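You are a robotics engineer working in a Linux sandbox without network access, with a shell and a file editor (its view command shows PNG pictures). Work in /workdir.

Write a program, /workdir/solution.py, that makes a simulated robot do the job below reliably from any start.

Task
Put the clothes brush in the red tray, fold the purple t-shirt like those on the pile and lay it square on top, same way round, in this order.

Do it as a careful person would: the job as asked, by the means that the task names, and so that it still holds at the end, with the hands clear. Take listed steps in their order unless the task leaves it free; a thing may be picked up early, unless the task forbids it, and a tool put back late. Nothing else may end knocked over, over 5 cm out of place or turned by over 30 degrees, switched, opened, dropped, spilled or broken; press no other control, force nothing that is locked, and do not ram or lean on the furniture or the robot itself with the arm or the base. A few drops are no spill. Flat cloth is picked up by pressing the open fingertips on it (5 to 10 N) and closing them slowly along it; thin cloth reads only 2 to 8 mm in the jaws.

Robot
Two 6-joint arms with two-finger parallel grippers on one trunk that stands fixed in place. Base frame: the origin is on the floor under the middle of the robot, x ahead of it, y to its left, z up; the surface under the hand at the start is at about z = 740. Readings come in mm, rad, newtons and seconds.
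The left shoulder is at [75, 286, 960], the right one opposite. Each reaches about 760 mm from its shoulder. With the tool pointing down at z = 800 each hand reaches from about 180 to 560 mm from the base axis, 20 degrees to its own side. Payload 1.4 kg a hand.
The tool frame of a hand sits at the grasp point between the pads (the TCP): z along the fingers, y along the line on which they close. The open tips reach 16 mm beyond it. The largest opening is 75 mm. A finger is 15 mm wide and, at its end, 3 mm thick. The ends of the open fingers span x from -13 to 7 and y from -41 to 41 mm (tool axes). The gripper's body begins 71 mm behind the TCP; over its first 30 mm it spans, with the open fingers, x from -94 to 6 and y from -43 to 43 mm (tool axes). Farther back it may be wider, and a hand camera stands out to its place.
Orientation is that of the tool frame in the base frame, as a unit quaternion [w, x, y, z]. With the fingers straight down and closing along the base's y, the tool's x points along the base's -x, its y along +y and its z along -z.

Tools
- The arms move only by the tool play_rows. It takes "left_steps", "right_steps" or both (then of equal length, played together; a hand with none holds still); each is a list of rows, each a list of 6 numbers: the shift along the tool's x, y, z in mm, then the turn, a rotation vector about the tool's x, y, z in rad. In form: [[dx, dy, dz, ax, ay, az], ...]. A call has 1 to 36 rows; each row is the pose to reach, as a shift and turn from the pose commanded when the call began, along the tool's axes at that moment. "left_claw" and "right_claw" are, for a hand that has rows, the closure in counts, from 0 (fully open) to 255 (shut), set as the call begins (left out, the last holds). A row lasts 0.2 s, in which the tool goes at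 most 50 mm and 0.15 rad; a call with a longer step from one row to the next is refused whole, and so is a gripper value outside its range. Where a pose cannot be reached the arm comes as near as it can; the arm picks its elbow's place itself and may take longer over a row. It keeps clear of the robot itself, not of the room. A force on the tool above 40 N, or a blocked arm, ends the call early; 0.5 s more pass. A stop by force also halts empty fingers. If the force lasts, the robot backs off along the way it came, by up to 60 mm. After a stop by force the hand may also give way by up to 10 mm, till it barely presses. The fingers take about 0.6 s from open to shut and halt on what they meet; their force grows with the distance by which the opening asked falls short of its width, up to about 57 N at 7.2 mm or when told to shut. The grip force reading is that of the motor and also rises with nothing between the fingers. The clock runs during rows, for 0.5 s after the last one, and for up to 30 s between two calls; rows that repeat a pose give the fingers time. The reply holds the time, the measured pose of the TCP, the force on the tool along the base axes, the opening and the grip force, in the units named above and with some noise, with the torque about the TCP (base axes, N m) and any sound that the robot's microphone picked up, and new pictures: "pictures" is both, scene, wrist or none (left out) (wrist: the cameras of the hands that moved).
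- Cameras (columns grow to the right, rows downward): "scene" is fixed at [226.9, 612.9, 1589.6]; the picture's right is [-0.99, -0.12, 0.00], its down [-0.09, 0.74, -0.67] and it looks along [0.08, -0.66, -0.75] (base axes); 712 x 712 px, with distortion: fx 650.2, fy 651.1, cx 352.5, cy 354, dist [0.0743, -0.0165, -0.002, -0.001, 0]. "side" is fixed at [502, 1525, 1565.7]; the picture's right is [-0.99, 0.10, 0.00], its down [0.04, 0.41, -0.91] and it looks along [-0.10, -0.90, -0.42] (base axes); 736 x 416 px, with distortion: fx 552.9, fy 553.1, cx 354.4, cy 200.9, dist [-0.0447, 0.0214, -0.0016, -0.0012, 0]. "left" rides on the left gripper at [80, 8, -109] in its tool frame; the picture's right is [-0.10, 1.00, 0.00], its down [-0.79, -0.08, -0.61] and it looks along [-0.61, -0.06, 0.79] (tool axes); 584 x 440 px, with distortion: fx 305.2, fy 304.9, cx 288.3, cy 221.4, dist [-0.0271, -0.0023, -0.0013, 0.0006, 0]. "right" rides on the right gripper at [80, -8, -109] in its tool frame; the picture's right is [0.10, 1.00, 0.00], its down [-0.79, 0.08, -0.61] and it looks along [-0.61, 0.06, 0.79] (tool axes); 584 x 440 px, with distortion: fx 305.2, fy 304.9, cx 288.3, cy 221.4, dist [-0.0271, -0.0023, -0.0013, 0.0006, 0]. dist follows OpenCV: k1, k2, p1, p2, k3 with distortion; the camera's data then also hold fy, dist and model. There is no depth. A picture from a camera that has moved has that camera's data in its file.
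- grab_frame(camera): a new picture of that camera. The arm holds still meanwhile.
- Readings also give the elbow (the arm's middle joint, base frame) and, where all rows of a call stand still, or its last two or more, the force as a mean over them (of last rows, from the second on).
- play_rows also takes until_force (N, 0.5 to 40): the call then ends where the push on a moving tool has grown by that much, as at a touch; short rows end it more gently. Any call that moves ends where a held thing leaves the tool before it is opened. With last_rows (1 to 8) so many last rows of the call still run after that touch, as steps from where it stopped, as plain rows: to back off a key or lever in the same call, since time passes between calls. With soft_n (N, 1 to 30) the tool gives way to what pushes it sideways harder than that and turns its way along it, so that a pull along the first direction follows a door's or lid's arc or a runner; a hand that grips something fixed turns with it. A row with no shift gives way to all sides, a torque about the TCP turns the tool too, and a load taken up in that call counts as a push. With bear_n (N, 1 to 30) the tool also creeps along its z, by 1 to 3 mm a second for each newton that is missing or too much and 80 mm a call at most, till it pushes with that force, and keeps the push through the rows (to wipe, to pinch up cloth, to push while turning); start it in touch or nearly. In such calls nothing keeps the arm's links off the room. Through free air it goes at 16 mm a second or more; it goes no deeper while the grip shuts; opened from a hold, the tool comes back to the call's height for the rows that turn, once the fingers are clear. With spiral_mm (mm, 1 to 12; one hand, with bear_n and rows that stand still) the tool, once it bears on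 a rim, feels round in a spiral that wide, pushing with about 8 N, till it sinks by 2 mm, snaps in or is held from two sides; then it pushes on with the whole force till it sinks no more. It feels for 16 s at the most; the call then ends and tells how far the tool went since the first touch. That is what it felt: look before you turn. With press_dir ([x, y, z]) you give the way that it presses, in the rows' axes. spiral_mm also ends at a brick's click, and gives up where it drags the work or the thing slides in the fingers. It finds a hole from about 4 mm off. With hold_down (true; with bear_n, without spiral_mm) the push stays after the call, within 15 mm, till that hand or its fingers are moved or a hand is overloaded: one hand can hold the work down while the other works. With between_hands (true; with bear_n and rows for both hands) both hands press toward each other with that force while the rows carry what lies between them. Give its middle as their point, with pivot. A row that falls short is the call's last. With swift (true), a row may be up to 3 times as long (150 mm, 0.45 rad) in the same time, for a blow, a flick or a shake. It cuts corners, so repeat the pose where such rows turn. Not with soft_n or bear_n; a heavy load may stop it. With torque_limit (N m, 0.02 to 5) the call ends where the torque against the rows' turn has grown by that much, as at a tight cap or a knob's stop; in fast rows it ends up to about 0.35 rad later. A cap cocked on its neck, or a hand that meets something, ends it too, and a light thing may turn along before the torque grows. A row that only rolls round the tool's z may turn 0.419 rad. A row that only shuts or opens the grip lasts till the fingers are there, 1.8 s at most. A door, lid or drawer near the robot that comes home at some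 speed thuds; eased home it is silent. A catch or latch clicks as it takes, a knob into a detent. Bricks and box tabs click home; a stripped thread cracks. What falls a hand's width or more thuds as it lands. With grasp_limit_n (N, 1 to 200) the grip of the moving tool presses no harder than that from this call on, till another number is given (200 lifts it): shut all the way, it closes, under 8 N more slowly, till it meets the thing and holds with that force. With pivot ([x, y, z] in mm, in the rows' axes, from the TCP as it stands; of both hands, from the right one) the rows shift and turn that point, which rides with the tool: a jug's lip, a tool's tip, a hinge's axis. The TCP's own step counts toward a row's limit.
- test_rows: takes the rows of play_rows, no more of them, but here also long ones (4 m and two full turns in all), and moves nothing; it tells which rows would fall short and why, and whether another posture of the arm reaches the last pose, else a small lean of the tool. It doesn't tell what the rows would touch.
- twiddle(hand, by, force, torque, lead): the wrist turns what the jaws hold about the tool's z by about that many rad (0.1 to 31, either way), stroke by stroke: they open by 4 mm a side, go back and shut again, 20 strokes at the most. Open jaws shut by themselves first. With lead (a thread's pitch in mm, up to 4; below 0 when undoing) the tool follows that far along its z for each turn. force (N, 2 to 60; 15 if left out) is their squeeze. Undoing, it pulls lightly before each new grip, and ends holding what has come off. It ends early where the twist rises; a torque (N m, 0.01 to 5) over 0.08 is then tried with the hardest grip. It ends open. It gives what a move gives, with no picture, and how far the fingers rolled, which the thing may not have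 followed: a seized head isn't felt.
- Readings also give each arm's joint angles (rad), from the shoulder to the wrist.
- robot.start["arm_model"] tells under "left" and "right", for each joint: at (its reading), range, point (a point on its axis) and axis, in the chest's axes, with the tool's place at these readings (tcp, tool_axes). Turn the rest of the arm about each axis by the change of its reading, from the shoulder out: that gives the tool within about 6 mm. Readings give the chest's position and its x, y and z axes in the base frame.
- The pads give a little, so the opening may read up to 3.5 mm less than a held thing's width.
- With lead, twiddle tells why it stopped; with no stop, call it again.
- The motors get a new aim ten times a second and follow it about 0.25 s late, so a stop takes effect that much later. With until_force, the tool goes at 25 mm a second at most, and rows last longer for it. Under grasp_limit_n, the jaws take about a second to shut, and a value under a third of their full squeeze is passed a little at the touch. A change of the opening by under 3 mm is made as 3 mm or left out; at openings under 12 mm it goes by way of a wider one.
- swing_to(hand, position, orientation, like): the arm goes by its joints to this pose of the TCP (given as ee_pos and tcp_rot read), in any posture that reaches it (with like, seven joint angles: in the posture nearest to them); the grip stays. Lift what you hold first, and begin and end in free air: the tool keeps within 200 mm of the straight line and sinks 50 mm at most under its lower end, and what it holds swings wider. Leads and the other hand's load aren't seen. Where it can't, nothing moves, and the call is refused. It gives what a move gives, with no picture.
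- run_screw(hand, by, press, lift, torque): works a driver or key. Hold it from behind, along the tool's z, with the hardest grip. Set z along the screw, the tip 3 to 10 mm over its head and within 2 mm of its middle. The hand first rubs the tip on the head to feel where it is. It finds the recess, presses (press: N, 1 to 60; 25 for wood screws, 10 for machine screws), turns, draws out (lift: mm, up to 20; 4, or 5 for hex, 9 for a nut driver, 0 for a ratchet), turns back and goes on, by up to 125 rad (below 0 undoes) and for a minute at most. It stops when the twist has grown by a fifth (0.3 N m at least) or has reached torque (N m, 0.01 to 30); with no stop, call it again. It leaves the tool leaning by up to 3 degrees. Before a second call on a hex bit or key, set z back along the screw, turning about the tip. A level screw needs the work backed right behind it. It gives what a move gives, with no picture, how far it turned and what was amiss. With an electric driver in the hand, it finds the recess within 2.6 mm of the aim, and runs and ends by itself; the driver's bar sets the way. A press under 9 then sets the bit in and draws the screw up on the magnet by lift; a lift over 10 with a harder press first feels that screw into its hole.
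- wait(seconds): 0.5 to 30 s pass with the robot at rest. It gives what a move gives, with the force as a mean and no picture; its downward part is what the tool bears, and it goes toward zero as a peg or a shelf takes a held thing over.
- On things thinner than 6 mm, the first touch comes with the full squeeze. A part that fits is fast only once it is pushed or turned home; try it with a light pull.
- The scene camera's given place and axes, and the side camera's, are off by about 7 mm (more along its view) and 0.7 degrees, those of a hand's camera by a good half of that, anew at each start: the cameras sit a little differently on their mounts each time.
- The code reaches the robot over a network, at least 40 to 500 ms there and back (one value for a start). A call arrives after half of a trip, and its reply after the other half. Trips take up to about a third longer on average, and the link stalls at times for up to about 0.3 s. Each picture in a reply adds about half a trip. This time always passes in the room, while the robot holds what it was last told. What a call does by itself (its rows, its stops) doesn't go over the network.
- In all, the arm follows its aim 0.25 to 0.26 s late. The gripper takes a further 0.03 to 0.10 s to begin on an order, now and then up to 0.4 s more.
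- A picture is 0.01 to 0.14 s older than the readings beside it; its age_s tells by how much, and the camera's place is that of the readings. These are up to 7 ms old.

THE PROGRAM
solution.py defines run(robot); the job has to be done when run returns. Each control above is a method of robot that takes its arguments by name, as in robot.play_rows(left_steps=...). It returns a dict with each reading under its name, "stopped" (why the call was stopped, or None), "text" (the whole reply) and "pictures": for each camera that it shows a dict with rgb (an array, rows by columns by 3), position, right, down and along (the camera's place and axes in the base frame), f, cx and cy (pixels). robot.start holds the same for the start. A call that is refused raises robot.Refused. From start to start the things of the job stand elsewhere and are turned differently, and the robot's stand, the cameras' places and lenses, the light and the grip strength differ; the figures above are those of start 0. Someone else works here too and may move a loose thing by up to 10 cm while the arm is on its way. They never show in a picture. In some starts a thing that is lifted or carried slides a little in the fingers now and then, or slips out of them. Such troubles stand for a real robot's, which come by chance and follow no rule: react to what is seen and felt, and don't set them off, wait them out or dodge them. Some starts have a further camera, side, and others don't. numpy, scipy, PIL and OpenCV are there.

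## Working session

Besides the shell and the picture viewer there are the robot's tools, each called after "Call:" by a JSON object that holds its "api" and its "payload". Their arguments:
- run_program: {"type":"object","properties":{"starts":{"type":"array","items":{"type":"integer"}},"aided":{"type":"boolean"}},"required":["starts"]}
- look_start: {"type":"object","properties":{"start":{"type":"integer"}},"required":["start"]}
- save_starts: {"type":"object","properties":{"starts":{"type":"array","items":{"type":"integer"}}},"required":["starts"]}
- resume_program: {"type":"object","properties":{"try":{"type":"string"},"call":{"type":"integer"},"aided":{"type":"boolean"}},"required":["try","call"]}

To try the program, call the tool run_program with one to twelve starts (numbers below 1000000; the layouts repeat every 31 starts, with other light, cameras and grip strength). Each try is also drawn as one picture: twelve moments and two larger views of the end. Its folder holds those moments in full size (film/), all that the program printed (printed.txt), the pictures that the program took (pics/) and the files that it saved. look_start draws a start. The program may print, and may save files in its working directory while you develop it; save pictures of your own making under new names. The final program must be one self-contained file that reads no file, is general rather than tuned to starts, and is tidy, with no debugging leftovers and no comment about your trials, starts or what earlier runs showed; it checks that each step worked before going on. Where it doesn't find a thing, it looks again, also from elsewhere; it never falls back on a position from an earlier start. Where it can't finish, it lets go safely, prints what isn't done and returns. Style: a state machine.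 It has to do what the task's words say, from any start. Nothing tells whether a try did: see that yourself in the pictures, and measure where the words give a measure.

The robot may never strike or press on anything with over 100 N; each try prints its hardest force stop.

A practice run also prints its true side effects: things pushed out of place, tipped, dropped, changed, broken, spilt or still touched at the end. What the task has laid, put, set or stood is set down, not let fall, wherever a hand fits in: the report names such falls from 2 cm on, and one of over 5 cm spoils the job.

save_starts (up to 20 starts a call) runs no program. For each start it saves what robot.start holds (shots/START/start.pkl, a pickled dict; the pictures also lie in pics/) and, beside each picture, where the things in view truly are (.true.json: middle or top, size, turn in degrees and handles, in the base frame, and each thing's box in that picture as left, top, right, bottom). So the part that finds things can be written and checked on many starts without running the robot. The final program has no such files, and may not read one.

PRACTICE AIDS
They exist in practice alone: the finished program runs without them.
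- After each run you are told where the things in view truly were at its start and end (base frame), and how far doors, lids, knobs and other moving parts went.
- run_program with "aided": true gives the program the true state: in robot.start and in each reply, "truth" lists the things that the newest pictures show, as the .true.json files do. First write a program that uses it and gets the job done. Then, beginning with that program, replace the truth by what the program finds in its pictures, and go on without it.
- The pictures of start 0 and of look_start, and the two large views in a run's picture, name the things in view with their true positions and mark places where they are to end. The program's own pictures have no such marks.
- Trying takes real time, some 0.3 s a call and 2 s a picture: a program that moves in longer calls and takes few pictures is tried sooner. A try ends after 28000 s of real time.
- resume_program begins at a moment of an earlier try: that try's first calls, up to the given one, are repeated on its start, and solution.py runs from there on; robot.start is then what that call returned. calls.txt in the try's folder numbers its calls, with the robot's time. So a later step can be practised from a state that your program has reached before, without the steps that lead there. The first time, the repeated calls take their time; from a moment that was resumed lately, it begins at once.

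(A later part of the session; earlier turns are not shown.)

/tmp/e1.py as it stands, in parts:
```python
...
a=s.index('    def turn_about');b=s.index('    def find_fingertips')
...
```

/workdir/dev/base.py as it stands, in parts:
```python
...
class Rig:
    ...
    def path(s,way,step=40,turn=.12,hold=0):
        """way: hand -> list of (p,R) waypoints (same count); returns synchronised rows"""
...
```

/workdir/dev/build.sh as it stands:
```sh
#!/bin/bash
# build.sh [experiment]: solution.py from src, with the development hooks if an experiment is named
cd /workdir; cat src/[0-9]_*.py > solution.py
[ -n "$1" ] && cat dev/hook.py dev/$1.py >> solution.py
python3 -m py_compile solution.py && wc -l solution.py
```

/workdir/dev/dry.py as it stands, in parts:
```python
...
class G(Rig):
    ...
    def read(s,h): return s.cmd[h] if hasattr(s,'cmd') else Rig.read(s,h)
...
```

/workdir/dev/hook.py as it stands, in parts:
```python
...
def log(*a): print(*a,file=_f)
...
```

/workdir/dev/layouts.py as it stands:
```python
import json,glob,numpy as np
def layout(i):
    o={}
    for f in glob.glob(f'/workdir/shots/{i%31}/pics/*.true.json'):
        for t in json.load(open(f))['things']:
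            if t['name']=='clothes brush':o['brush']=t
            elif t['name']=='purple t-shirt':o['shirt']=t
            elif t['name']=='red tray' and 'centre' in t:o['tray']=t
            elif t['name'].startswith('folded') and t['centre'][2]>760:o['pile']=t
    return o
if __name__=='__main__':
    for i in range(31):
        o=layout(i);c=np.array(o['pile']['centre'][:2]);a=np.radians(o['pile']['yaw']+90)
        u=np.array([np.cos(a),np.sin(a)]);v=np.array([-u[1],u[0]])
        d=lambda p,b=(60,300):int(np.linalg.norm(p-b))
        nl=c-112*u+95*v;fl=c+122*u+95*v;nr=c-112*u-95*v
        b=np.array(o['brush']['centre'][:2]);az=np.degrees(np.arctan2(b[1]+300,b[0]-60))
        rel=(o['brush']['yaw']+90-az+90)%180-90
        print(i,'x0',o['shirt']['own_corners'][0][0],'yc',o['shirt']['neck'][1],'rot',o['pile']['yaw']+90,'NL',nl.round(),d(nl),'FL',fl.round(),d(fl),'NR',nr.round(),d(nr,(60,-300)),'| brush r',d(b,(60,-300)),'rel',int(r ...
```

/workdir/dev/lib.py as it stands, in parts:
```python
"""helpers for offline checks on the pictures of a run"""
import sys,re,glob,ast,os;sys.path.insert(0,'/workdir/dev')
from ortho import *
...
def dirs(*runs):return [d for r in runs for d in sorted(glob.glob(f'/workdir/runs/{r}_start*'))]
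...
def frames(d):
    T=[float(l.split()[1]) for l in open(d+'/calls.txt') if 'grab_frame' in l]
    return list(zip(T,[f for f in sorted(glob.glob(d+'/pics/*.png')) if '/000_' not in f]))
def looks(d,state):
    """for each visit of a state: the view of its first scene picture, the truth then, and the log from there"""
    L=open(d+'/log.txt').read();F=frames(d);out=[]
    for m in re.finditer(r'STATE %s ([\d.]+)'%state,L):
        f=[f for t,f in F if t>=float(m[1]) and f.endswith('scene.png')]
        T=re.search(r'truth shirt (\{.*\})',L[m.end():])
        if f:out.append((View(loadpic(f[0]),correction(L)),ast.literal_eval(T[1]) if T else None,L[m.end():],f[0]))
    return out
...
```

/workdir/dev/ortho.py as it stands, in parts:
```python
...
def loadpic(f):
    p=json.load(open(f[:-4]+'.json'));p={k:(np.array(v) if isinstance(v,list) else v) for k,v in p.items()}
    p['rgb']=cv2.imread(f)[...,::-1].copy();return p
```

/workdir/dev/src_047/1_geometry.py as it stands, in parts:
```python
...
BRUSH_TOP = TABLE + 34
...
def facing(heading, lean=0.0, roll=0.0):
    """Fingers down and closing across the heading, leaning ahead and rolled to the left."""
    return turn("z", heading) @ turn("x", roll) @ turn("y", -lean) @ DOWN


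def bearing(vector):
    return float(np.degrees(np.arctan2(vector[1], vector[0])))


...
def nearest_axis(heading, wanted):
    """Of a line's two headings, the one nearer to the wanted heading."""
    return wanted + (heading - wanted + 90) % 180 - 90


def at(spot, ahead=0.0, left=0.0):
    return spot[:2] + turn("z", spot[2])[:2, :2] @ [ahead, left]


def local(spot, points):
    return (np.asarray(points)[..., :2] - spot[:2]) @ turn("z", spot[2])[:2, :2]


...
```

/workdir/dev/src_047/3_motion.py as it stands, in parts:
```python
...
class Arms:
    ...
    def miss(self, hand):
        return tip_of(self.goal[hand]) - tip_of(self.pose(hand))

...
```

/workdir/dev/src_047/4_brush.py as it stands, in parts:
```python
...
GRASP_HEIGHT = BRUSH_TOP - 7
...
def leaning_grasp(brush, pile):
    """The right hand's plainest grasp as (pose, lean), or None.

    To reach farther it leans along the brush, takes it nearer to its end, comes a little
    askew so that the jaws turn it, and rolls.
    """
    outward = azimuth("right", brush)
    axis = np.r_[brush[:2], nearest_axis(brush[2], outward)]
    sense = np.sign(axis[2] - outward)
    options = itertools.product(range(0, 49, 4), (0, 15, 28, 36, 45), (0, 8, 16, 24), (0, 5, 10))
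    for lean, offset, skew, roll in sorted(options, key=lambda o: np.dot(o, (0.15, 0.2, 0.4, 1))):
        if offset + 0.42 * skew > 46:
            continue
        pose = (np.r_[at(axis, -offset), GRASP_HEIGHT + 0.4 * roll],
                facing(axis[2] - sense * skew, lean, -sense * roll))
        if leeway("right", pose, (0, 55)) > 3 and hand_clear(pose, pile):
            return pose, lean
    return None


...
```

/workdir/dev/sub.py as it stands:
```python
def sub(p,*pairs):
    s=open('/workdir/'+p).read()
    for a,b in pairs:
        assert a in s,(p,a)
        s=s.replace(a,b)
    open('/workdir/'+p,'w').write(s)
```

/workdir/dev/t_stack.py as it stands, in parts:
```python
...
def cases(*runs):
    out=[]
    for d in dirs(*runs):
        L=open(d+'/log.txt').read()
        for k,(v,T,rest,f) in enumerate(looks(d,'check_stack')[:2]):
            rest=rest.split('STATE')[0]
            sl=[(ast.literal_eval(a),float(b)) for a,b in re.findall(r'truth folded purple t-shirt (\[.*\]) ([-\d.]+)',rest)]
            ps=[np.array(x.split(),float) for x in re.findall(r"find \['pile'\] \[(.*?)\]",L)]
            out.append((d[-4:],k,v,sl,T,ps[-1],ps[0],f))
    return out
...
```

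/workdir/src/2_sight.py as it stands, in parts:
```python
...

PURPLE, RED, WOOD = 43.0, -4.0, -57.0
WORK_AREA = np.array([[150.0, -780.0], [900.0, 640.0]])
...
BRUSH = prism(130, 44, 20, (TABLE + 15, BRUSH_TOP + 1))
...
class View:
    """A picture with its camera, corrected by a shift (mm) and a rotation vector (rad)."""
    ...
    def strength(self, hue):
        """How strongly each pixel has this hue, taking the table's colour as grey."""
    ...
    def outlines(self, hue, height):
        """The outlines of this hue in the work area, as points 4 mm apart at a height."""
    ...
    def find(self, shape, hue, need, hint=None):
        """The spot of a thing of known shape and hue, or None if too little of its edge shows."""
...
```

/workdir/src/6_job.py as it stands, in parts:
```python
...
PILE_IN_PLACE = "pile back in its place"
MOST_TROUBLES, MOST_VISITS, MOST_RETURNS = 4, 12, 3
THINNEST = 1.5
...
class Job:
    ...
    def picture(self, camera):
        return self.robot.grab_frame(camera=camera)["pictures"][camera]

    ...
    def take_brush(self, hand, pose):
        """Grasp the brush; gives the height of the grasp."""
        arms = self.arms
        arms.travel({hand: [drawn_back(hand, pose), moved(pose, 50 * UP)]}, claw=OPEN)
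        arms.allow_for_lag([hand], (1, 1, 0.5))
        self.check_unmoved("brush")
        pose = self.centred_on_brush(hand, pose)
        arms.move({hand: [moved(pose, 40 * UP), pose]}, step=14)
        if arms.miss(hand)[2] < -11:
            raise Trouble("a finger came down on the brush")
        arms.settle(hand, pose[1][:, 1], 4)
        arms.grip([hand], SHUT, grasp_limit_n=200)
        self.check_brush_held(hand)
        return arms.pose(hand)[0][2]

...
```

```bash
cd /workdir; sed -i 's/PURPLE, RED, WOOD = 43.0, -4.0, -57.0/PURPLE, RED, WOOD = 43.0, -4.0, -52.0/' src/2_sight.py
cat > dev/t_plan.py <<'E'
import sys;sys.path.insert(0,'/workdir/dev')
from lib import *
for d in dirs(*sys.argv[1:]):
    L=open(d+'/log.txt').read()
    for m in re.finditer(r'STATE pass_brush',L):
        b=np.array(re.findall(r"find \['brush'\] \[(.*?)\]",L[:m.start()])[-1].split(),float)
        p=np.array(re.findall(r"find \['pile'\] \[(.*?)\]",L[:m.start()])[-1].split(),float)
        g=leaning_grasp(b,p)
        if g is None:continue
        pose,lean=g
        y=pose[1][:,1];skew=nearest_axis(bearing(y)-90-b[2],0)
        seg=L[m.end():L.find('STATE find_brush',m.end())]
        off=re.search(r'centred.*\n.*\n.*off \[(.*?)\]',seg)
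        tr=re.search('TROUBLE \w+ (.{30})',seg)
        if abs(skew)>10 or tr:print(d[-4:],b,'lean',lean,'skew %.0f'%skew,'along %.0f'%local(b,pose[0])[0],'roll %.0f'%np.degrees(np.arcsin(y[2])),off and off[1],tr and tr[1])
E
python3 dev/t_plan.py 039 040 045 046 047 2>&1; python3 -c "
from PIL import Image
c=Image.new('RGB',(584*2,440))
for i,n in enumerate(('041','060')):c.paste(Image.open(f'runs/047_start2146/pics/{n}_right.png'),(584*i,0))
c.save('view/a.png')"
```

```text
/workdir/dev/t_plan.py:14: SyntaxWarning: invalid escape sequence '\w'
  tr=re.search('TROUBLE \w+ (.{30})',seg)
2101 [ 671.  -211.7   86.7] lean 48 skew -24 along 0 roll -5 -1.2  1.8  3.5 None
2102 [ 616.7 -433.5   77.5] lean 48 skew 24 along 0 roll 0  3.6 -1.4  4.9 None
2103 [ 694.5 -440.1  -58.6] lean 48 skew 16 along 0 roll 0 2.1 1.8 4.5 None
2104 [ 686.6 -217.6  -48.6] lean 48 skew 16 along 0 roll 0 5.1 1.7 4.2 None
2114 [ 733.8 -387.8   49.1] lean 48 skew -24 along -28 roll -10  0.7 -0.4  4.2 None
2115 [ 715.  -306.1  -65.8] lean 48 skew 24 along 0 roll 10 4.1 0.9 5.6 None
2116 [ 721.2 -375.9   -2.4] lean 48 skew -16 along 0 roll 0  1.8  1.2 11.4 a finger came down on the brus
2116 [ 721.2 -376.2   -2.3] lean 48 skew -16 along 0 roll 0  4.2 -1.5 10.4 None
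2124 [ 714.4 -317.3  -59.6] lean 48 skew 24 along 0 roll 5 2.6 0.3 5.9 None
2145 [ 733.7 -387.5   49.3] lean 48 skew -24 along -28 roll -10 1.4 1.3 6.3 None
2132 [ 671.6 -211.7   86.7] lean 48 skew -24 along 0 roll -5 -1.7  2.6  3.1 None
2133 [ 613.6 -437.7   78. ] lean 44 skew 24 along 0 roll 0  4.3 -0.1  4.6 None
2134 [ 694.7 -448.5  -59.3] lean 48 skew 16 along 0 roll 0  2.2 -0.9  3.7 None
2135 [ 685.9 -214.2  -48.1] lean 48 skew 16 along 0 roll 0 4.2 0.3 7.3 None
2139 [ 707.4 -392.5   62. ] lean 48 skew -24 along -15 roll -10  1.3 -0.7  2.5 None
2144 [ 713.4 -268.5  -14.4] lean 48 skew 0 along 0 roll 0 2.4 1.9 6.5 the move was stopped: stopped 
2146 [ 715.8 -304.9  -64.7] lean 48 skew 24 along 0 roll 10 11.3  0.3 25.6 a finger came down on the brus
2146 [ 723.9 -305.1  -60.4] lean 48 skew 24 along 0 roll 10 11.5  1.  25.6 a finger came down on the brus
2146 [ 731.4 -305.5  -57. ] lean 48 skew 24 along -28 roll 5  1.1 -0.3  6.8 None
2147 [ 774.2 -317.7   -1.1] lean 48 skew -0 along -45 roll 0 -0.7  0.6  3.6 the move was stopped: stopped 
2163 [ 674.5 -213.7   87.1] lean 44 skew -24 along 0 roll -10  2.8 -0.7  4.7 None
2164 [ 625.8 -433.2   73.5] lean 48 skew -24 along 0 roll 0 4.  1.2 4.9 None
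2169 [ 662.8 -462.7   36.8] lean 36 skew -16 along -15 roll -5  4.7 -3.2  5.3 None
```

View /workdir/view/a.png

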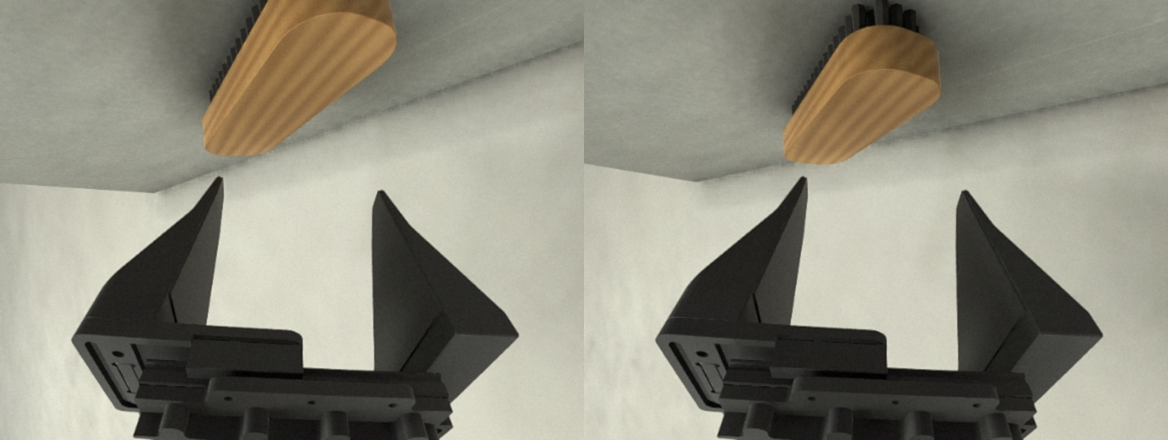

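```bash
cd /workdir; cat > dev/t_clear.py <<'E'
import sys;sys.path.insert(0,'/workdir/dev')
from lib import *
for lean,skew,roll in [(48,24,10),(48,24,5),(48,24,0),(48,16,0),(48,16,10),(48,8,0),(48,0,0),(24,24,0),(48,-24,-10)]:
    R=facing(skew,lean,roll);z=GRASP_HEIGHT+0.4*abs(roll)+3
    pts={}
    for s in (1,-1):
        P=[]
        for t in np.linspace(0,1.6,33):
            for x in np.linspace(6+t,-6-28*t,9):P.append((x,s*37.5,16-45*t))
        P=np.array(P)@R.T+(0,0,z);P=P[P[:,2]<BRUSH_TOP+1];pts[s]=P
    l,r=pts[1][:,1].min(),pts[-1][:,1].max()
    print(lean,skew,roll,'left gap %.1f right gap %.1f'%(l-22,-r-22),'mid %.1f'%((l+r)/2),'lowest',pts[1][:,2].min().round(),pts[-1][:,2].min().round())
E
python3 dev/t_clear.py
```

```text
48 24 10 left gap 11.8 right gap 4.3 mid 3.8 lowest 766.0 753.0
48 24 5 left gap 8.4 right gap 5.2 mid 1.6 lowest 760.0 754.0
48 24 0 left gap 6.4 right gap 5.8 mid 0.3 lowest 755.0 755.0
48 16 0 left gap 10.1 right gap 9.7 mid 0.2 lowest 755.0 755.0
48 16 10 left gap 13.9 right gap 8.1 mid 2.9 lowest 766.0 753.0
48 8 0 left gap 13.1 right gap 12.9 mid 0.1 lowest 755.0 755.0
48 0 0 left gap 15.5 right gap 15.5 mid 0.0 lowest 755.0 755.0
24 24 0 left gap 8.8 right gap 6.5 mid 1.1 lowest 753.0 753.0
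48 -24 -10 left gap 4.3 right gap 11.8 mid -3.8 lowest 753.0 766.0
```

```bash
cd /workdir; python3 - <<'E'
import sys;sys.path.insert(0,'dev')
from sub import sub
sub('src/4_brush.py',("np.r_[at(axis, -offset), GRASP_HEIGHT + 0.4 * roll]","np.r_[at(axis, -offset, 0.37 * sense * roll), GRASP_HEIGHT + 0.4 * roll]"))
sub('src/6_job.py',("arms.miss(hand)[2] < -11","arms.miss(hand)[2] < -14"),("MOST_RETURNS = 4, 12, 3","MOST_RETURNS = 8, 24, 3"))
E
cat > dev/t_wr.py <<'E'
import sys;sys.path.insert(0,'/workdir/dev')
from lib import *
new=View.strength
src=open('/workdir/dev/src_047/2_sight.py').read();G=dict(globals());exec(src,G)
for d in dirs(*sys.argv[1:]):
    out=[]
    for t,f in frames(d):
        if t<45 and not f.endswith('scene.png') or f==frames(d)[-2][1]:
            p=loadpic(f);a=View(p,np.zeros(6));b=G['View'](p,np.zeros(6));a.strength(PURPLE);b.strength(PURPLE)
            out.append((f[-13:-4],np.round((a.tint-b.tint)[0,0],3).tolist()))
    print(d[-4:],[(n,[round(x,2) for x in v]) for n,v in out])
E
python3 dev/t_wr.py 047; cat src/5_cloth.py
```

```text
2144 [('/004_left', [0.0, 0.0]), ('020_right', [0.0, 0.0]), ('161_scene', [-0.0, -0.0])]
2146 [('/004_left', [0.01, 0.0]), ('021_right', [0.0, 0.0]), ('164_scene', [0.0, -0.0])]
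2147 [('/004_left', [0.0, 0.0]), ('021_right', [0.0, 0.0]), ('195_scene', [-0.0, 0.0])]
2148 [('/004_left', [0.0, 0.0]), ('021_right', [0.0, 0.0]), ('151_scene', [0.0, 0.0])]
2150 [('/005_left', [0.0, 0.0]), ('021_right', [0.0, 0.0]), ('156_scene', [0.0, 0.0])]
2151 [('/005_left', [0.0, 0.01]), ('021_right', [0.0, 0.0]), ('151_scene', [0.0, -0.0])]
2152 [('/005_left', [0.0, 0.0]), ('021_right', [0.0, 0.0]), ('147_scene', [0.0, -0.0])]
2153 [('/005_left', [0.0, 0.0]), ('021_right', [0.0, 0.0]), ('150_scene', [0.0, -0.0])]
2154 [('/005_left', [0.0, 0.0]), ('021_right', [0.0, 0.0]), ('157_scene', [-0.0, 0.0])]
2163 [('/004_left', [0.0, 0.0]), ('021_right', [0.0, 0.0]), ('159_scene', [0.0, 0.0])]
2164 [('/005_left', [0.0, 0.0]), ('021_right', [0.0, 0.0]), ('179_scene', [0.0, -0.0])]
2169 [('/005_left', [0.0, 0.0]), ('021_right', [0.0, 0.0]), ('151_scene', [0.0, -0.0])]


# ---------------------------------------------------------------- plans for the shirt and the pile

SHOULDER_PINCH, HEM_PINCH = 442.0, 26.0
CREASES = {1: (87.0, 76.0), -1: (92.0, 87.0)}
NEAREST_HEM = 184.0
STRIP_MIDDLE = 20.0
FLAP_DRAG = 20.0
SLEEVE_TRACK = ((75, 95), (200, 188), (100, 72), (30, 11), (0, 2))
HEM_TRACK = ((60, 62), (190, 125), (100, 66), (30, 11), (0, 2))
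MIDDLE_FOLD, MIDDLE_INSET, MIDDLE_DEPTH, MIDDLE_SPREAD = 241.0, 30.0, 28.0, 10.0
HANGING = 212.0
LAY_INSET, LAY_DRAG, LAY_PITCH, LAY_RISE = 25.0, 10.0, 20.0, 15.0
LAY_LEAN = {"left": 36.0, "right": 20.0}
TURNING_RADIUS = 280.0


def far_pose(hand, point, height, least_lean=0):
    """The hand at the shirt's shoulder, leaning outward no more than its reach needs."""
    for lean in range(least_lean, 80, 2):
        pose = tips_at(point, height, facing(azimuth(hand, point), lean))
        if leeway(hand, pose) > 5:
            return pose
    raise Trouble("the shirt's shoulder is out of reach")


def near_pose(hand, point, height):
    """The hand at the hem, leaning away from the robot and, when high, from the other arm."""
    roll = -SIDE[hand] * np.clip(0.3 * (height - CLOTH), 0, 20)
    return tips_at(point, height, turn("x", roll) @ facing(SIDE[hand] * 17, -14))


def side_fold(shirt, side, middle):
    """The poses to pinch one side's crease, and the ways to lift it and to lay it down.

    Lifted by its crease, the side hangs down; moving outward again lays it under the body.
    The shirt ends with its middle line at y = middle.
    """
    tracks = []
    for u, v, marks in zip((SHOULDER_PINCH, HEM_PINCH), CREASES[side], (SLEEVE_TRACK, HEM_TRACK)):
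        x, y = at(shirt, u, side * v)
        x, end = max(x, NEAREST_HEM + 24), middle + side * (v - 8)
        tracks.append(np.array([(x, y, 0), (x, y - side * 5, 25)]
                               + [(x, end - side * inward, height) for inward, height in marks]))
    shoulder, hem = tracks
    gaps = (shoulder - hem) ** 2
    hem[:, 0] = shoulder[:, 0] - np.sqrt(gaps[0].sum() - gaps[:, 1:].sum(1))
    far, near = HANDS[::side]
    poses = {far: [far_pose(far, point, CLOTH + point[2], 36 if point[2] else 0) for point in shoulder],
             near: [near_pose(near, point, CLOTH + point[2]) for point in hem]}
    return ({hand: poses[hand][0] for hand in poses}, {hand: poses[hand][:4] for hand in poses},
            {hand: poses[hand][4:] for hand in poses})


def across(spot, u, half_span, height, pitch=0.0):
    """Both hands side by side on a line across a spot, closing along it."""
    return {hand: tips_at(at(spot, u, SIDE[hand] * half_span), height,
                          turn("z", spot[2]) @ turn("y", -pitch) @ facing(-SIDE[hand] * 90, LAY_LEAN[hand]))
            for hand in HANDS}


def through(*stations):
    """A way through stations that each give a pose for every hand."""
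    return {hand: [station[hand] for station in stations] for hand in stations[0]}


def lay_stations(pile, half_span):
    """From hanging over the pile's far edge to lying with the fold on its near edge."""
    end = -PILE_LENGTH / 2 + LAY_INSET
    top = end + HANGING + LAY_DRAG
    return [across(pile, u, half_span, PILE_TOP + height, pitch) for u, height, pitch in (
        (top, HANGING + LAY_RISE, 45), (top - 35, HANGING - 10, 42), (end + 50, 65, 25), (end, 20, LAY_PITCH))]


def slip_of(start, end):
    """The angle between the pile's sideways direction and the way that it has to go."""
    return nearest_axis(bearing(end - start) - (start[2] + end[2]) / 2 - 90, 0)


def course(start, end):
    """Spots from start to end for a pile that is steered like a cart: it slides only sideways."""
    swing = end[2] - start[2]
    room = max(0, np.degrees(apart(start, end) / TURNING_RADIUS) - abs(swing)) / 6
    bend = np.clip(slip_of(start, end), -room, room)
    shares = np.linspace(0, 1, 11)
    turns = swing * shares + 6 * bend * shares * (1 - shares)
    steps = [turn("z", angle - swing / 2 - bend)[:2, :2] @ (end - start)[:2] / 10
             for angle in (turns[:-1] + turns[1:]) / 2]
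    return start + np.c_[np.cumsum([np.zeros(2)] + steps, axis=0), turns]


def steerable(start, end):
    return abs(slip_of(start, end)) < 22 and abs(end[2] - start[2]) < np.degrees(apart(start, end) / TURNING_RADIUS)


def laying_leeway(pile):
    stations = lay_stations(pile, STRIP_WIDTH / 2 - MIDDLE_INSET)
    return min(leeway(hand, pose) for station in (stations[0], stations[-1]) for hand, pose in station.items())


def laying_spot(pile, strip):
    """The spot right of the strip, of those the pile can be slid to, that both hands reach best."""
    def merit(spot):
        return (min(laying_leeway(spot), 14) - 0.12 * abs(spot[2] - pile[2]) - 0.01 * slip_of(pile, spot) ** 2
                - 0.5 * max(0, 358 - spot[0]))

    beside = min(at(strip, u, -(STRIP_WIDTH + PILE_WIDTH) / 2 - 28)[1] for u in (50, 320))
    spots = [np.array([x, beside - 2 * abs(heading), heading])
             for x in range(330, 450, 8) for heading in range(-18, 25, 3)]
    return max([pile] + [spot for spot in spots if steerable(pile, spot)], key=merit)


def push_stroke(start, end, leans):
    """The right hand's poses that slide the pile with the flat of its open fingers, lean by lean."""
    side = -np.sign(local(start, end)[1])
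    for lean in leans:
        def pose(spot, gap):
            point = at(spot, 0, side * (PILE_WIDTH / 2 + 7 + gap + 31 * np.tan(np.radians(max(lean, 0)))))
            return tips_at(point, TABLE, facing(spot[2] + side * 90, lean))

        stroke = [pose(start, 30)] + [pose(spot, 0) for spot in course(start, end)] + [pose(end, 30)]
        if min(leeway("right", pose, (0, 70)) for pose in stroke[::3]) > 3:
            return stroke
    raise Trouble("the pile's flank is out of reach")
```

```bash
cd /workdir; dev/build.sh exp039; timeout 550 python3 dev/fake.py 2>&1 | grep -v "^t \|Done\.$"; dev/build.sh; cp -r src dev/src_048; wc solution.py; grep -n "open(\|pickle\|truth\|/workdir" solution.py; python3 -m pyflakes solution.py 2>&1 | head
```

```text
1411 solution.py
1304 solution.py
 1304  7237 61694 solution.py
python3.13: No module named pyflakes
```

Call:
{"api": "run_program", "payload": {"starts": [5000,5001,5002,5003,5004,5005,5006,5007,5008,5009,5010,5011]}}

```text
start 5000: the program ran to its end; ended at 228 s after 122 calls; force stops 0; side effects: none; picture: runs/048_start5000/film.png
truly, at the start (base frame, mm): clothes brush middle [736.0, -230.0, 757.0], turned 73.0 degrees; red tray top [315.0, 445.0, 744.0], turned -90.0 degrees; purple t-shirt middle [444.0, 110.0, 742.0], its own corners (two of the hem, then the upper outer ends) [[184.0, 292.0, 742.0], [184.0, -72.0, 743.0], [571.0, -165.0, 743.0], [571.0, 384.0, 743.0]], the middle of its top edge [668.0, 110.0, 742.0], 100% lying open; red tray middle [315.0, 445.0, 754.0], turned -90.0 degrees; folded purple t-shirt middle [341.0, -323.0, 771.0], turned -80.0 degrees; folded purple t-shirt middle [340.0, -313.0, 750.0], turned -82.0 degrees
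truly, at the end (base frame, mm): clothes brush middle [317.0, 441.0, 761.0], turned 92.0 degrees; red tray top [315.0, 445.0, 744.0], turned -90.0 degrees; purple t-shirt middle [345.0, -323.0, 796.0], its own corners (two of the hem, then the upper outer ends) [[445.0, -268.0, 786.0], [464.0, -356.0, 785.0], [390.0, -266.0, 797.0], [407.0, -361.0, 811.0]], the middle of its top edge [462.0, -301.0, 783.0], 26% lying open; red tray middle [315.0, 445.0, 754.0], turned -90.0 degrees; folded purple t-shirt middle [353.0, -315.0, 771.0], turned -81.0 degrees; folded purple t-shirt middle [353.0, -313.0, 750.0], turned -83.0 degrees
Done.

start 5001: the program ran to its end; ended at 278 s after 128 calls; force stops 0; side effects: none; picture: runs/048_start5001/film.png
truly, at the start (base frame, mm): clothes brush middle [643.0, -463.0, 757.0], turned -122.0 degrees; red tray top [315.0, 345.0, 744.0], turned -90.0 degrees; purple t-shirt middle [444.0, 10.0, 742.0], its own corners (two of the hem, then the upper outer ends) [[184.0, 192.0, 742.0], [184.0, -172.0, 743.0], [571.0, -265.0, 743.0], [571.0, 284.0, 743.0]], the middle of its top edge [668.0, 10.0, 742.0], 100% lying open; folded purple t-shirt middle [325.0, -393.0, 771.0], turned -90.0 degrees; folded purple t-shirt middle [322.0, -390.0, 750.0], turned -92.0 degrees; red tray middle [315.0, 345.0, 754.0], turned -90.0 degrees
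truly, at the end (base frame, mm): clothes brush middle [317.0, 346.0, 761.0], turned -88.0 degrees; red tray top [315.0, 345.0, 744.0], turned -90.0 degrees; purple t-shirt middle [345.0, -384.0, 794.0], its own corners (two of the hem, then the upper outer ends) [[446.0, -326.0, 792.0], [442.0, -433.0, 792.0], [416.0, -333.0, 806.0], [411.0, -430.0, 794.0]], the middle of its top edge [474.0, -392.0, 782.0], 27% lying open
Done.

start 5002: the program ran to its end; ended at 272 s after 144 calls; force stops 0; side effects: none; picture: runs/048_start5002/film.png
truly, at the start (base frame, mm): clothes brush middle [647.0, -310.0, 757.0], turned -99.0 degrees; red tray top [365.0, 395.0, 744.0], turned -90.0 degrees; purple t-shirt middle [494.0, 60.0, 742.0], its own corners (two of the hem, then the upper outer ends) [[234.0, 242.0, 742.0], [234.0, -122.0, 743.0], [621.0, -215.0, 743.0], [621.0, 334.0, 743.0]], the middle of its top edge [718.0, 60.0, 742.0], 100% lying open; folded purple t-shirt middle [389.0, -374.0, 771.0], turned -93.0 degrees; folded purple t-shirt middle [386.0, -373.0, 750.0], turned -96.0 degrees; red tray middle [365.0, 395.0, 754.0], turned -90.0 degrees
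truly, at the end (base frame, mm): clothes brush middle [366.0, 392.0, 761.0], turned -90.0 degrees; red tray top [365.0, 395.0, 744.0], turned -90.0 degrees; purple t-shirt middle [383.0, -362.0, 794.0], its own corners (two of the hem, then the upper outer ends) [[483.0, -357.0, 801.0], [485.0, -379.0, 799.0], [453.0, -307.0, 791.0], [436.0, -426.0, 796.0]], the middle of its top edge [504.0, -369.0, 787.0], 26% lying open; red tray middle [365.0, 395.0, 754.0], turned -90.0 degrees; folded purple t-shirt middle [385.0, -359.0, 771.0], turned -96.0 degrees; folded purple t-shirt middle [381.0, -368.0, 750.0], turned -97.0 degrees
pass_brush: the move was stopped: stopped in row 5 (right hand): the held thing left the tool; the commanded pose is now the measured one
Done.

start 5003: the program ran to its end; ended at 252 s after 121 calls; force stops 0; side effects: none; picture: runs/048_start5003/film.png
truly, at the start (base frame, mm): clothes brush middle [601.0, -399.0, 757.0], turned 115.0 degrees; red tray top [315.0, 295.0, 744.0], turned -90.0 degrees; purple t-shirt middle [444.0, -40.0, 742.0], its own corners (two of the hem, then the upper outer ends) [[184.0, 142.0, 742.0], [184.0, -222.0, 743.0], [571.0, -315.0, 743.0], [571.0, 234.0, 743.0]], the middle of its top edge [668.0, -40.0, 742.0], 100% lying open; folded purple t-shirt middle [360.0, -474.0, 771.0], turned -73.0 degrees; folded purple t-shirt middle [358.0, -465.0, 750.0], turned -75.0 degrees; red tray middle [315.0, 295.0, 754.0], turned -90.0 degrees
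truly, at the end (base frame, mm): clothes brush middle [313.0, 292.0, 761.0], turned 99.0 degrees; red tray top [315.0, 295.0, 744.0], turned -90.0 degrees; purple t-shirt middle [334.0, -455.0, 793.0], its own corners (two of the hem, then the upper outer ends) [[399.0, -324.0, 760.0], [440.0, -462.0, 786.0], [407.0, -416.0, 791.0], [409.0, -476.0, 792.0]], the middle of its top edge [456.0, -438.0, 783.0], 29% lying open; folded purple t-shirt middle [345.0, -459.0, 771.0], turned -78.0 degrees; folded purple t-shirt middle [346.0, -454.0, 750.0], turned -78.0 degrees; red tray middle [315.0, 295.0, 754.0], turned -90.0 degrees
Done.

start 5004: the program ran to its end; ended at 310 s after 152 calls; force stops 0; side effects: none; picture: runs/048_start5004/film.png
truly, at the start (base frame, mm): clothes brush middle [619.0, -464.0, 757.0], turned 71.0 degrees; red tray top [315.0, 295.0, 744.0], turned -90.0 degrees; purple t-shirt middle [444.0, -40.0, 742.0], its own corners (two of the hem, then the upper outer ends) [[184.0, 142.0, 742.0], [184.0, -222.0, 743.0], [571.0, -315.0, 743.0], [571.0, 234.0, 743.0]], the middle of its top edge [668.0, -40.0, 742.0], 100% lying open; folded purple t-shirt middle [355.0, -415.0, 771.0], turned -99.0 degrees; folded purple t-shirt middle [353.0, -419.0, 750.0], turned -102.0 degrees; red tray middle [315.0, 295.0, 754.0], turned -90.0 degrees
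truly, at the end (base frame, mm): clothes brush middle [320.0, 298.0, 761.0], turned 91.0 degrees; red tray top [315.0, 295.0, 744.0], turned -90.0 degrees; purple t-shirt middle [356.0, -393.0, 794.0], its own corners (two of the hem, then the upper outer ends) [[479.0, -342.0, 789.0], [446.0, -443.0, 799.0], [417.0, -356.0, 803.0], [402.0, -445.0, 792.0]], the middle of its top edge [475.0, -407.0, 783.0], 27% lying open; folded purple t-shirt middle [364.0, -399.0, 771.0], turned -99.0 degrees; folded purple t-shirt middle [360.0, -408.0, 750.0], turned -101.0 degrees; red tray middle [315.0, 295.0, 754.0], turned -90.0 degrees
pass_brush: the brush has been moved
pass_brush: the move was stopped: stopped in row 3 (right hand): the held thing left the tool; the commanded pose is now the measured one
pass_brush: the move was stopped: stopped in row 7 (right hand): the held thing left the tool; the commanded pose is now the measured one
Done.

start 5005: the program ran to its end; ended at 286 s after 122 calls; force stops 0; side effects: none; picture: runs/048_start5005/film.png
truly, at the start (base frame, mm): clothes brush middle [697.0, -366.0, 757.0], turned 121.0 degrees; red tray top [315.0, 395.0, 744.0], turned -90.0 degrees; purple t-shirt middle [444.0, 60.0, 742.0], its own corners (two of the hem, then the upper outer ends) [[184.0, 242.0, 742.0], [184.0, -122.0, 743.0], [571.0, -215.0, 743.0], [571.0, 334.0, 743.0]], the middle of its top edge [668.0, 60.0, 742.0], 100% lying open; folded purple t-shirt middle [385.0, -374.0, 771.0], turned -88.0 degrees; folded purple t-shirt middle [382.0, -370.0, 750.0], turned -91.0 degrees; red tray middle [315.0, 395.0, 754.0], turned -90.0 degrees
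truly, at the end (base frame, mm): clothes brush middle [320.0, 397.0, 761.0], turned 87.0 degrees; red tray top [315.0, 395.0, 744.0], turned -90.0 degrees; purple t-shirt middle [372.0, -375.0, 796.0], its own corners (two of the hem, then the upper outer ends) [[482.0, -347.0, 784.0], [478.0, -392.0, 790.0], [433.0, -334.0, 797.0], [424.0, -418.0, 806.0]], the middle of its top edge [492.0, -364.0, 788.0], 25% lying open; red tray middle [315.0, 395.0, 754.0], turned -90.0 degrees; folded purple t-shirt middle [383.0, -371.0, 771.0], turned -90.0 degrees; folded purple t-shirt middle [380.0, -376.0, 750.0], turned -92.0 degrees
Done.

start 5006: the program ran to its end; ended at 204 s after 84 calls; force stops 0; side effects: none; picture: runs/048_start5006/film.png
truly, at the start (base frame, mm): clothes brush middle [650.0, -396.0, 757.0], turned 75.0 degrees; red tray top [365.0, 395.0, 744.0], turned -90.0 degrees; purple t-shirt middle [494.0, 60.0, 742.0], its own corners (two of the hem, then the upper outer ends) [[234.0, 242.0, 742.0], [234.0, -122.0, 743.0], [621.0, -215.0, 743.0], [621.0, 334.0, 743.0]], the middle of its top edge [718.0, 60.0, 742.0], 100% lying open; folded purple t-shirt middle [389.0, -318.0, 771.0], turned -85.0 degrees; folded purple t-shirt middle [390.0, -311.0, 750.0], turned -88.0 degrees; red tray middle [365.0, 395.0, 754.0], turned -90.0 degrees
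truly, at the end (base frame, mm): clothes brush middle [650.0, -396.0, 757.0], turned 75.0 degrees; red tray top [365.0, 395.0, 744.0], turned -90.0 degrees; purple t-shirt middle [494.0, 60.0, 742.0], its own corners (two of the hem, then the upper outer ends) [[235.0, 242.0, 742.0], [236.0, -123.0, 742.0], [620.0, -214.0, 742.0], [621.0, 334.0, 742.0]], the middle of its top edge [718.0, 60.0, 742.0], 100% lying open
pass_brush: the brush has been moved
pass_brush: the brush has been moved
pass_brush: the brush has been moved
pass_brush: the brush has been moved
pass_brush: the brush has been moved
pass_brush: the brush has been moved
pass_brush: the brush has been moved
pass_brush: the brush has been moved
pass_brush: the brush has been moved
Not done: brush in the tray; shirt folded and laid square on the pile

start 5007: the program ran to its end; ended at 233 s after 124 calls; force stops 0; side effects: none; picture: runs/048_start5007/film.png
truly, at the start (base frame, mm): clothes brush middle [710.0, -322.0, 757.0], turned -150.0 degrees; red tray top [315.0, 345.0, 744.0], turned -90.0 degrees; purple t-shirt middle [444.0, 10.0, 742.0], its own corners (two of the hem, then the upper outer ends) [[184.0, 192.0, 742.0], [184.0, -172.0, 743.0], [571.0, -265.0, 743.0], [571.0, 284.0, 743.0]], the middle of its top edge [668.0, 10.0, 742.0], 100% lying open; folded purple t-shirt middle [336.0, -396.0, 771.0], turned -85.0 degrees; folded purple t-shirt middle [336.0, -390.0, 750.0], turned -88.0 degrees; red tray middle [315.0, 345.0, 754.0], turned -90.0 degrees
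truly, at the end (base frame, mm): clothes brush middle [320.0, 348.0, 761.0], turned -96.0 degrees; red tray top [315.0, 345.0, 744.0], turned -90.0 degrees; purple t-shirt middle [344.0, -389.0, 793.0], its own corners (two of the hem, then the upper outer ends) [[457.0, -358.0, 786.0], [451.0, -398.0, 788.0], [411.0, -345.0, 800.0], [418.0, -415.0, 791.0]], the middle of its top edge [465.0, -387.0, 783.0], 27% lying open; red tray middle [315.0, 345.0, 754.0], turned -90.0 degrees; folded purple t-shirt middle [353.0, -384.0, 771.0], turned -87.0 degrees; folded purple t-shirt middle [354.0, -387.0, 750.0], turned -87.0 degrees
Done.

start 5008: the program ran to its end; ended at 254 s after 137 calls; force stops 3, the hardest at 40 N; side effects: none; picture: runs/048_start5008/film.png
truly, at the start (base frame, mm): clothes brush middle [638.0, -383.0, 757.0], turned 32.0 degrees; red tray top [315.0, 345.0, 744.0], turned -90.0 degrees; purple t-shirt middle [444.0, 10.0, 742.0], its own corners (two of the hem, then the upper outer ends) [[184.0, 192.0, 742.0], [184.0, -172.0, 743.0], [571.0, -265.0, 743.0], [571.0, 284.0, 743.0]], the middle of its top edge [668.0, 10.0, 742.0], 100% lying open; folded purple t-shirt middle [351.0, -434.0, 771.0], turned -100.0 degrees; folded purple t-shirt middle [349.0, -437.0, 750.0], turned -102.0 degrees; red tray middle [315.0, 345.0, 754.0], turned -90.0 degrees
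truly, at the end (base frame, mm): clothes brush middle [310.0, 344.0, 761.0], turned 90.0 degrees; red tray top [315.0, 345.0, 744.0], turned -90.0 degrees; purple t-shirt middle [350.0, -413.0, 795.0], its own corners (two of the hem, then the upper outer ends) [[455.0, -441.0, 789.0], [448.0, -441.0, 787.0], [422.0, -372.0, 796.0], [406.0, -462.0, 792.0]], the middle of its top edge [467.0, -436.0, 783.0], 26% lying open; folded purple t-shirt middle [355.0, -416.0, 771.0], turned -103.0 degrees; folded purple t-shirt middle [350.0, -427.0, 750.0], turned -104.0 degrees; red tray middle [315.0, 345.0, 754.0], turned -90.0 degrees
pass_brush: the move was stopped: stopped in row 3 (right hand): the force on the tool passed its limit at 40 N (the readings are from after the stop); the commanded pose is now the measured one
while letting go: the move was stopped: stopped in row 2 (right hand): the force on the tool passed its limit at 40 N (the readings are from after the stop); the commanded pose is now the measured one
while letting go: the move was stopped: stopped in row 2 (right hand): the force on the tool passed its limit at 40 N (the readings are from after the stop); the commanded pose is now the measured one
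Done.

start 5009: the program ran to its end; ended at 254 s after 123 calls; force stops 0; side effects: none; picture: runs/048_start5009/film.png
truly, at the start (base frame, mm): clothes brush middle [696.0, -335.0, 757.0], turned 80.0 degrees; red tray top [315.0, 345.0, 744.0], turned -90.0 degrees; purple t-shirt middle [444.0, 10.0, 742.0], its own corners (two of the hem, then the upper outer ends) [[184.0, 192.0, 742.0], [184.0, -172.0, 743.0], [571.0, -264.0, 743.0], [571.0, 284.0, 743.0]], the middle of its top edge [668.0, 10.0, 742.0], 100% lying open; folded purple t-shirt middle [385.0, -429.0, 771.0], turned -91.0 degrees; folded purple t-shirt middle [382.0, -428.0, 750.0], turned -94.0 degrees; red tray middle [315.0, 345.0, 754.0], turned -90.0 degrees
truly, at the end (base frame, mm): clothes brush middle [316.0, 349.0, 761.0], turned 93.0 degrees; red tray top [315.0, 345.0, 744.0], turned -90.0 degrees; purple t-shirt middle [388.0, -430.0, 794.0], its own corners (two of the hem, then the upper outer ends) [[505.0, -389.0, 786.0], [504.0, -485.0, 790.0], [448.0, -376.0, 798.0], [452.0, -459.0, 795.0]], the middle of its top edge [507.0, -444.0, 783.0], 26% lying open; red tray middle [315.0, 345.0, 754.0], turned -90.0 degrees; folded purple t-shirt middle [392.0, -420.0, 771.0], turned -91.0 degrees; folded purple t-shirt middle [389.0, -426.0, 750.0], turned -92.0 degrees
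Done.

start 5010: the program ran to its end; ended at 275 s after 121 calls; force stops 0; side effects: none; picture: runs/048_start5010/film.png
truly, at the start (base frame, mm): clothes brush middle [617.0, -328.0, 757.0], turned -35.0 degrees; red tray top [315.0, 395.0, 744.0], turned -90.0 degrees; purple t-shirt middle [444.0, 60.0, 742.0], its own corners (two of the hem, then the upper outer ends) [[184.0, 242.0, 742.0], [184.0, -122.0, 743.0], [571.0, -215.0, 743.0], [571.0, 334.0, 743.0]], the middle of its top edge [668.0, 60.0, 742.0], 100% lying open; folded purple t-shirt middle [406.0, -351.0, 771.0], turned -85.0 degrees; folded purple t-shirt middle [406.0, -345.0, 750.0], turned -88.0 degrees; red tray middle [315.0, 395.0, 754.0], turned -90.0 degrees
truly, at the end (base frame, mm): clothes brush middle [311.0, 385.0, 761.0], turned -89.0 degrees; red tray top [315.0, 395.0, 744.0], turned -90.0 degrees; purple t-shirt middle [402.0, -341.0, 796.0], its own corners (two of the hem, then the upper outer ends) [[516.0, -322.0, 790.0], [502.0, -357.0, 788.0], [468.0, -293.0, 801.0], [471.0, -395.0, 803.0]], the middle of its top edge [521.0, -325.0, 791.0], 25% lying open; red tray middle [315.0, 395.0, 754.0], turned -90.0 degrees; folded purple t-shirt middle [404.0, -338.0, 771.0], turned -86.0 degrees; folded purple t-shirt middle [405.0, -339.0, 750.0], turned -88.0 degrees
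Done.

start 5011: the program ran to its end; ended at 243 s after 130 calls; force stops 0; side effects: none; picture: runs/048_start5011/film.png
truly, at the start (base frame, mm): clothes brush middle [637.0, -374.0, 757.0], turned 28.0 degrees; red tray top [365.0, 395.0, 744.0], turned -90.0 degrees; purple t-shirt middle [494.0, 60.0, 742.0], its own corners (two of the hem, then the upper outer ends) [[234.0, 242.0, 742.0], [234.0, -122.0, 743.0], [621.0, -215.0, 743.0], [621.0, 334.0, 743.0]], the middle of its top edge [718.0, 60.0, 742.0], 100% lying open; folded purple t-shirt middle [424.0, -367.0, 771.0], turned -82.0 degrees; folded purple t-shirt middle [424.0, -358.0, 750.0], turned -85.0 degrees; red tray middle [365.0, 395.0, 754.0], turned -90.0 degrees
truly, at the end (base frame, mm): clothes brush middle [365.0, 393.0, 761.0], turned 90.0 degrees; red tray top [365.0, 395.0, 744.0], turned -90.0 degrees; purple t-shirt middle [406.0, -352.0, 794.0], its own corners (two of the hem, then the upper outer ends) [[523.0, -275.0, 789.0], [525.0, -390.0, 785.0], [455.0, -291.0, 794.0], [471.0, -398.0, 805.0]], the middle of its top edge [523.0, -334.0, 783.0], 25% lying open; red tray middle [365.0, 395.0, 754.0], turned -90.0 degrees; folded purple t-shirt middle [416.0, -354.0, 771.0], turned -86.0 degrees; folded purple t-shirt middle [417.0, -356.0, 750.0], turned -87.0 degrees
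Done.
```

```bash
cd /workdir; head -50 runs/048_start5006/calls.txt | cut -c1-150; ls runs/048_start5006/pics/*.png | head -24 | xargs -n1 basename | tr '\n' ' '; echo; sed -n 36,62p runs/048_start5008/calls.txt | cut -c1-220; ls runs/048_start5008/pics/*.png | head -24 | xargs -n1 basename | tr '\n' ' '
```

```text
1 5.4 s play_rows
2 5.8 s grab_frame
3 12.9 s play_rows
4 13.4 s grab_frame
5 15.1 s play_rows
6 18.9 s play_rows
7 20.5 s play_rows
8 21.8 s play_rows
9 22.2 s grab_frame
10 24.1 s play_rows
11 26.3 s play_rows
12 28.0 s play_rows
13 29.4 s play_rows
14 30.0 s grab_frame
15 31.9 s play_rows
16 39.6 s play_rows
17 40.0 s grab_frame
18 41.8 s play_rows
19 43.8 s play_rows
20 45.5 s play_rows
21 46.8 s play_rows
22 47.2 s grab_frame
23 49.1 s play_rows
24 51.2 s play_rows
25 52.9 s play_rows
26 54.1 s play_rows
27 54.5 s grab_frame
28 56.3 s play_rows
29 63.1 s play_rows
30 63.5 s grab_frame
31 69.8 s play_rows
32 70.2 s grab_frame
33 70.8 s grab_frame
34 72.3 s play_rows
35 74.4 s play_rows
36 79.8 s play_rows
37 80.2 s grab_frame
38 86.6 s play_rows
39 87.0 s grab_frame
40 87.7 s grab_frame
41 90.1 s play_rows
42 95.4 s play_rows
43 95.9 s grab_frame
44 102.2 s play_rows
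45 102.6 s grab_frame
46 103.2 s grab_frame
47 105.5 s play_rows
48 111.0 s play_rows
49 111.4 s grab_frame
50 117.7 s play_rows
000_left.png 000_right.png 000_scene.png 000_side.png 003_scene.png 006_left.png 012_scene.png 018_scene.png 022_right.png 028_scene.png 034_scene.png 038_scene.png 041_scene.png 042_right.png 047_scene.png 050_scene.png 051_right.png 055_scene.png 058_scene.png 059_right.png 063_scene.png 066_scene.png 067_right.png 071_scene.png 
36 56.4 s play_rows
37 57.5 s play_rows
38 58.7 s play_rows
39 59.7 s play_rows
40 60.8 s play_rows
41 62.0 s play_rows
42 66.2 s play_rows
43 67.1 s swing_to
44 67.2 s grab_frame
45 71.9 s play_rows
46 72.0 s grab_frame
47 72.2 s grab_frame
48 73.9 s play_rows
49 74.7 s play_rows
50 76.6 s play_rows
51 77.8 s play_rows
52 82.7 s play_rows
53 84.3 s play_rows
54 85.2 s play_rows
55 86.8 s play_rows
56 91.9 s play_rows
57 92.0 s grab_frame
58 96.6 s play_rows
59 96.7 s grab_frame
60 96.9 s grab_frame
61 98.7 s play_rows
62 100.3 s play_rows
000_left.png 000_right.png 000_scene.png 000_side.png 002_scene.png 005_left.png 011_scene.png 017_scene.png 021_right.png 027_scene.png 033_scene.png 037_scene.png 039_scene.png 040_right.png 053_scene.png 055_scene.png 056_right.png 069_scene.png 071_scene.png 072_left.png 078_scene.png 084_scene.png 085_scene.png 087_scene.png 
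```

```bash
cd /workdir; cat > dev/t_m2.py <<'E'
import sys;sys.path.insert(0,'/workdir/dev')
from lib import *
from PIL import Image
out=[]
for p,h in (('runs/048_start5006/pics/042_right.png',(650,-396,-15)),('runs/048_start5008/pics/040_right.png',(638,-383,-58))):
    v=View(loadpic(p),np.zeros(6));s=v.strength(WOOD)
    im=v.picture['rgb'].copy();m=im.copy();m[s>0.22]=(0,255,0)
    print(p,v.find(BRUSH,WOOD,0.3,np.array(h,float)),[ (o.mean(0),len(o)) for o in v.outlines(WOOD,765)])
    out.append(np.hstack([im,m]))
Image.fromarray(np.vstack(out)).save('view/a.png')
E
python3 dev/t_m2.py;  sed -n 26,44p runs/048_start5008/calls.txt
```

```text
runs/048_start5006/pics/042_right.png [ 704.6 -417.5  -19.2] [(array([ 695.1, -418.5]), 117)]
runs/048_start5008/pics/040_right.png [ 901.7 -644.5 -117.3] [(array([ 877.5, -601.7]), 318)]
26 40.9 s play_rows
27 41.0 s grab_frame
28 42.4 s play_rows
29 47.1 s play_rows
30 47.2 s grab_frame
31 52.0 s play_rows
32 52.1 s grab_frame
33 52.3 s grab_frame
34 54.0 s play_rows
35 54.9 s play_rows
36 56.4 s play_rows
37 57.5 s play_rows
38 58.7 s play_rows
39 59.7 s play_rows
40 60.8 s play_rows
41 62.0 s play_rows
42 66.2 s play_rows
43 67.1 s swing_to
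44 67.2 s grab_frame
```

View /workdir/view/a.png

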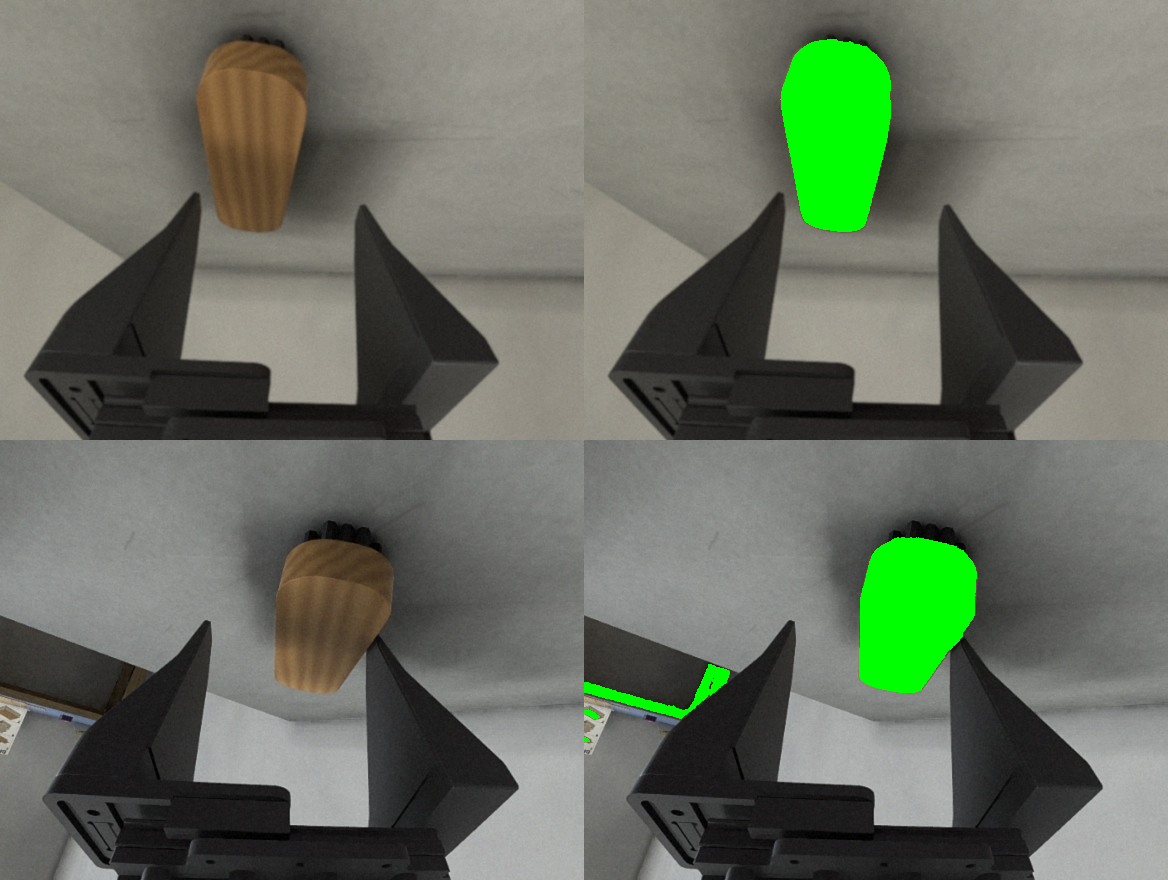

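```bash
cd /workdir; cp solution.py dev/clean_048.py; dev/build.sh exp039; cat dev/exp039.py
```

```text
1411 solution.py
def run(robot):
    n=startno();V=STARTS.index(n) if n in STARTS else 0
    v=VARIANTS[V%len(VARIANTS)]
    globals().update(v);log('variant',v,truths(n));j=Job(robot)
    sq=j.square_shirt;cc=j.check_cloth_held
    def square_shirt():
        r=sq();j.arms.park();closeups(j,j.spot['pile']);return r
    j.square_shirt=square_shirt
    j.run();print('t',j.arms.reply['t'])
VARIANTS=[{}]
STARTS=[]
```

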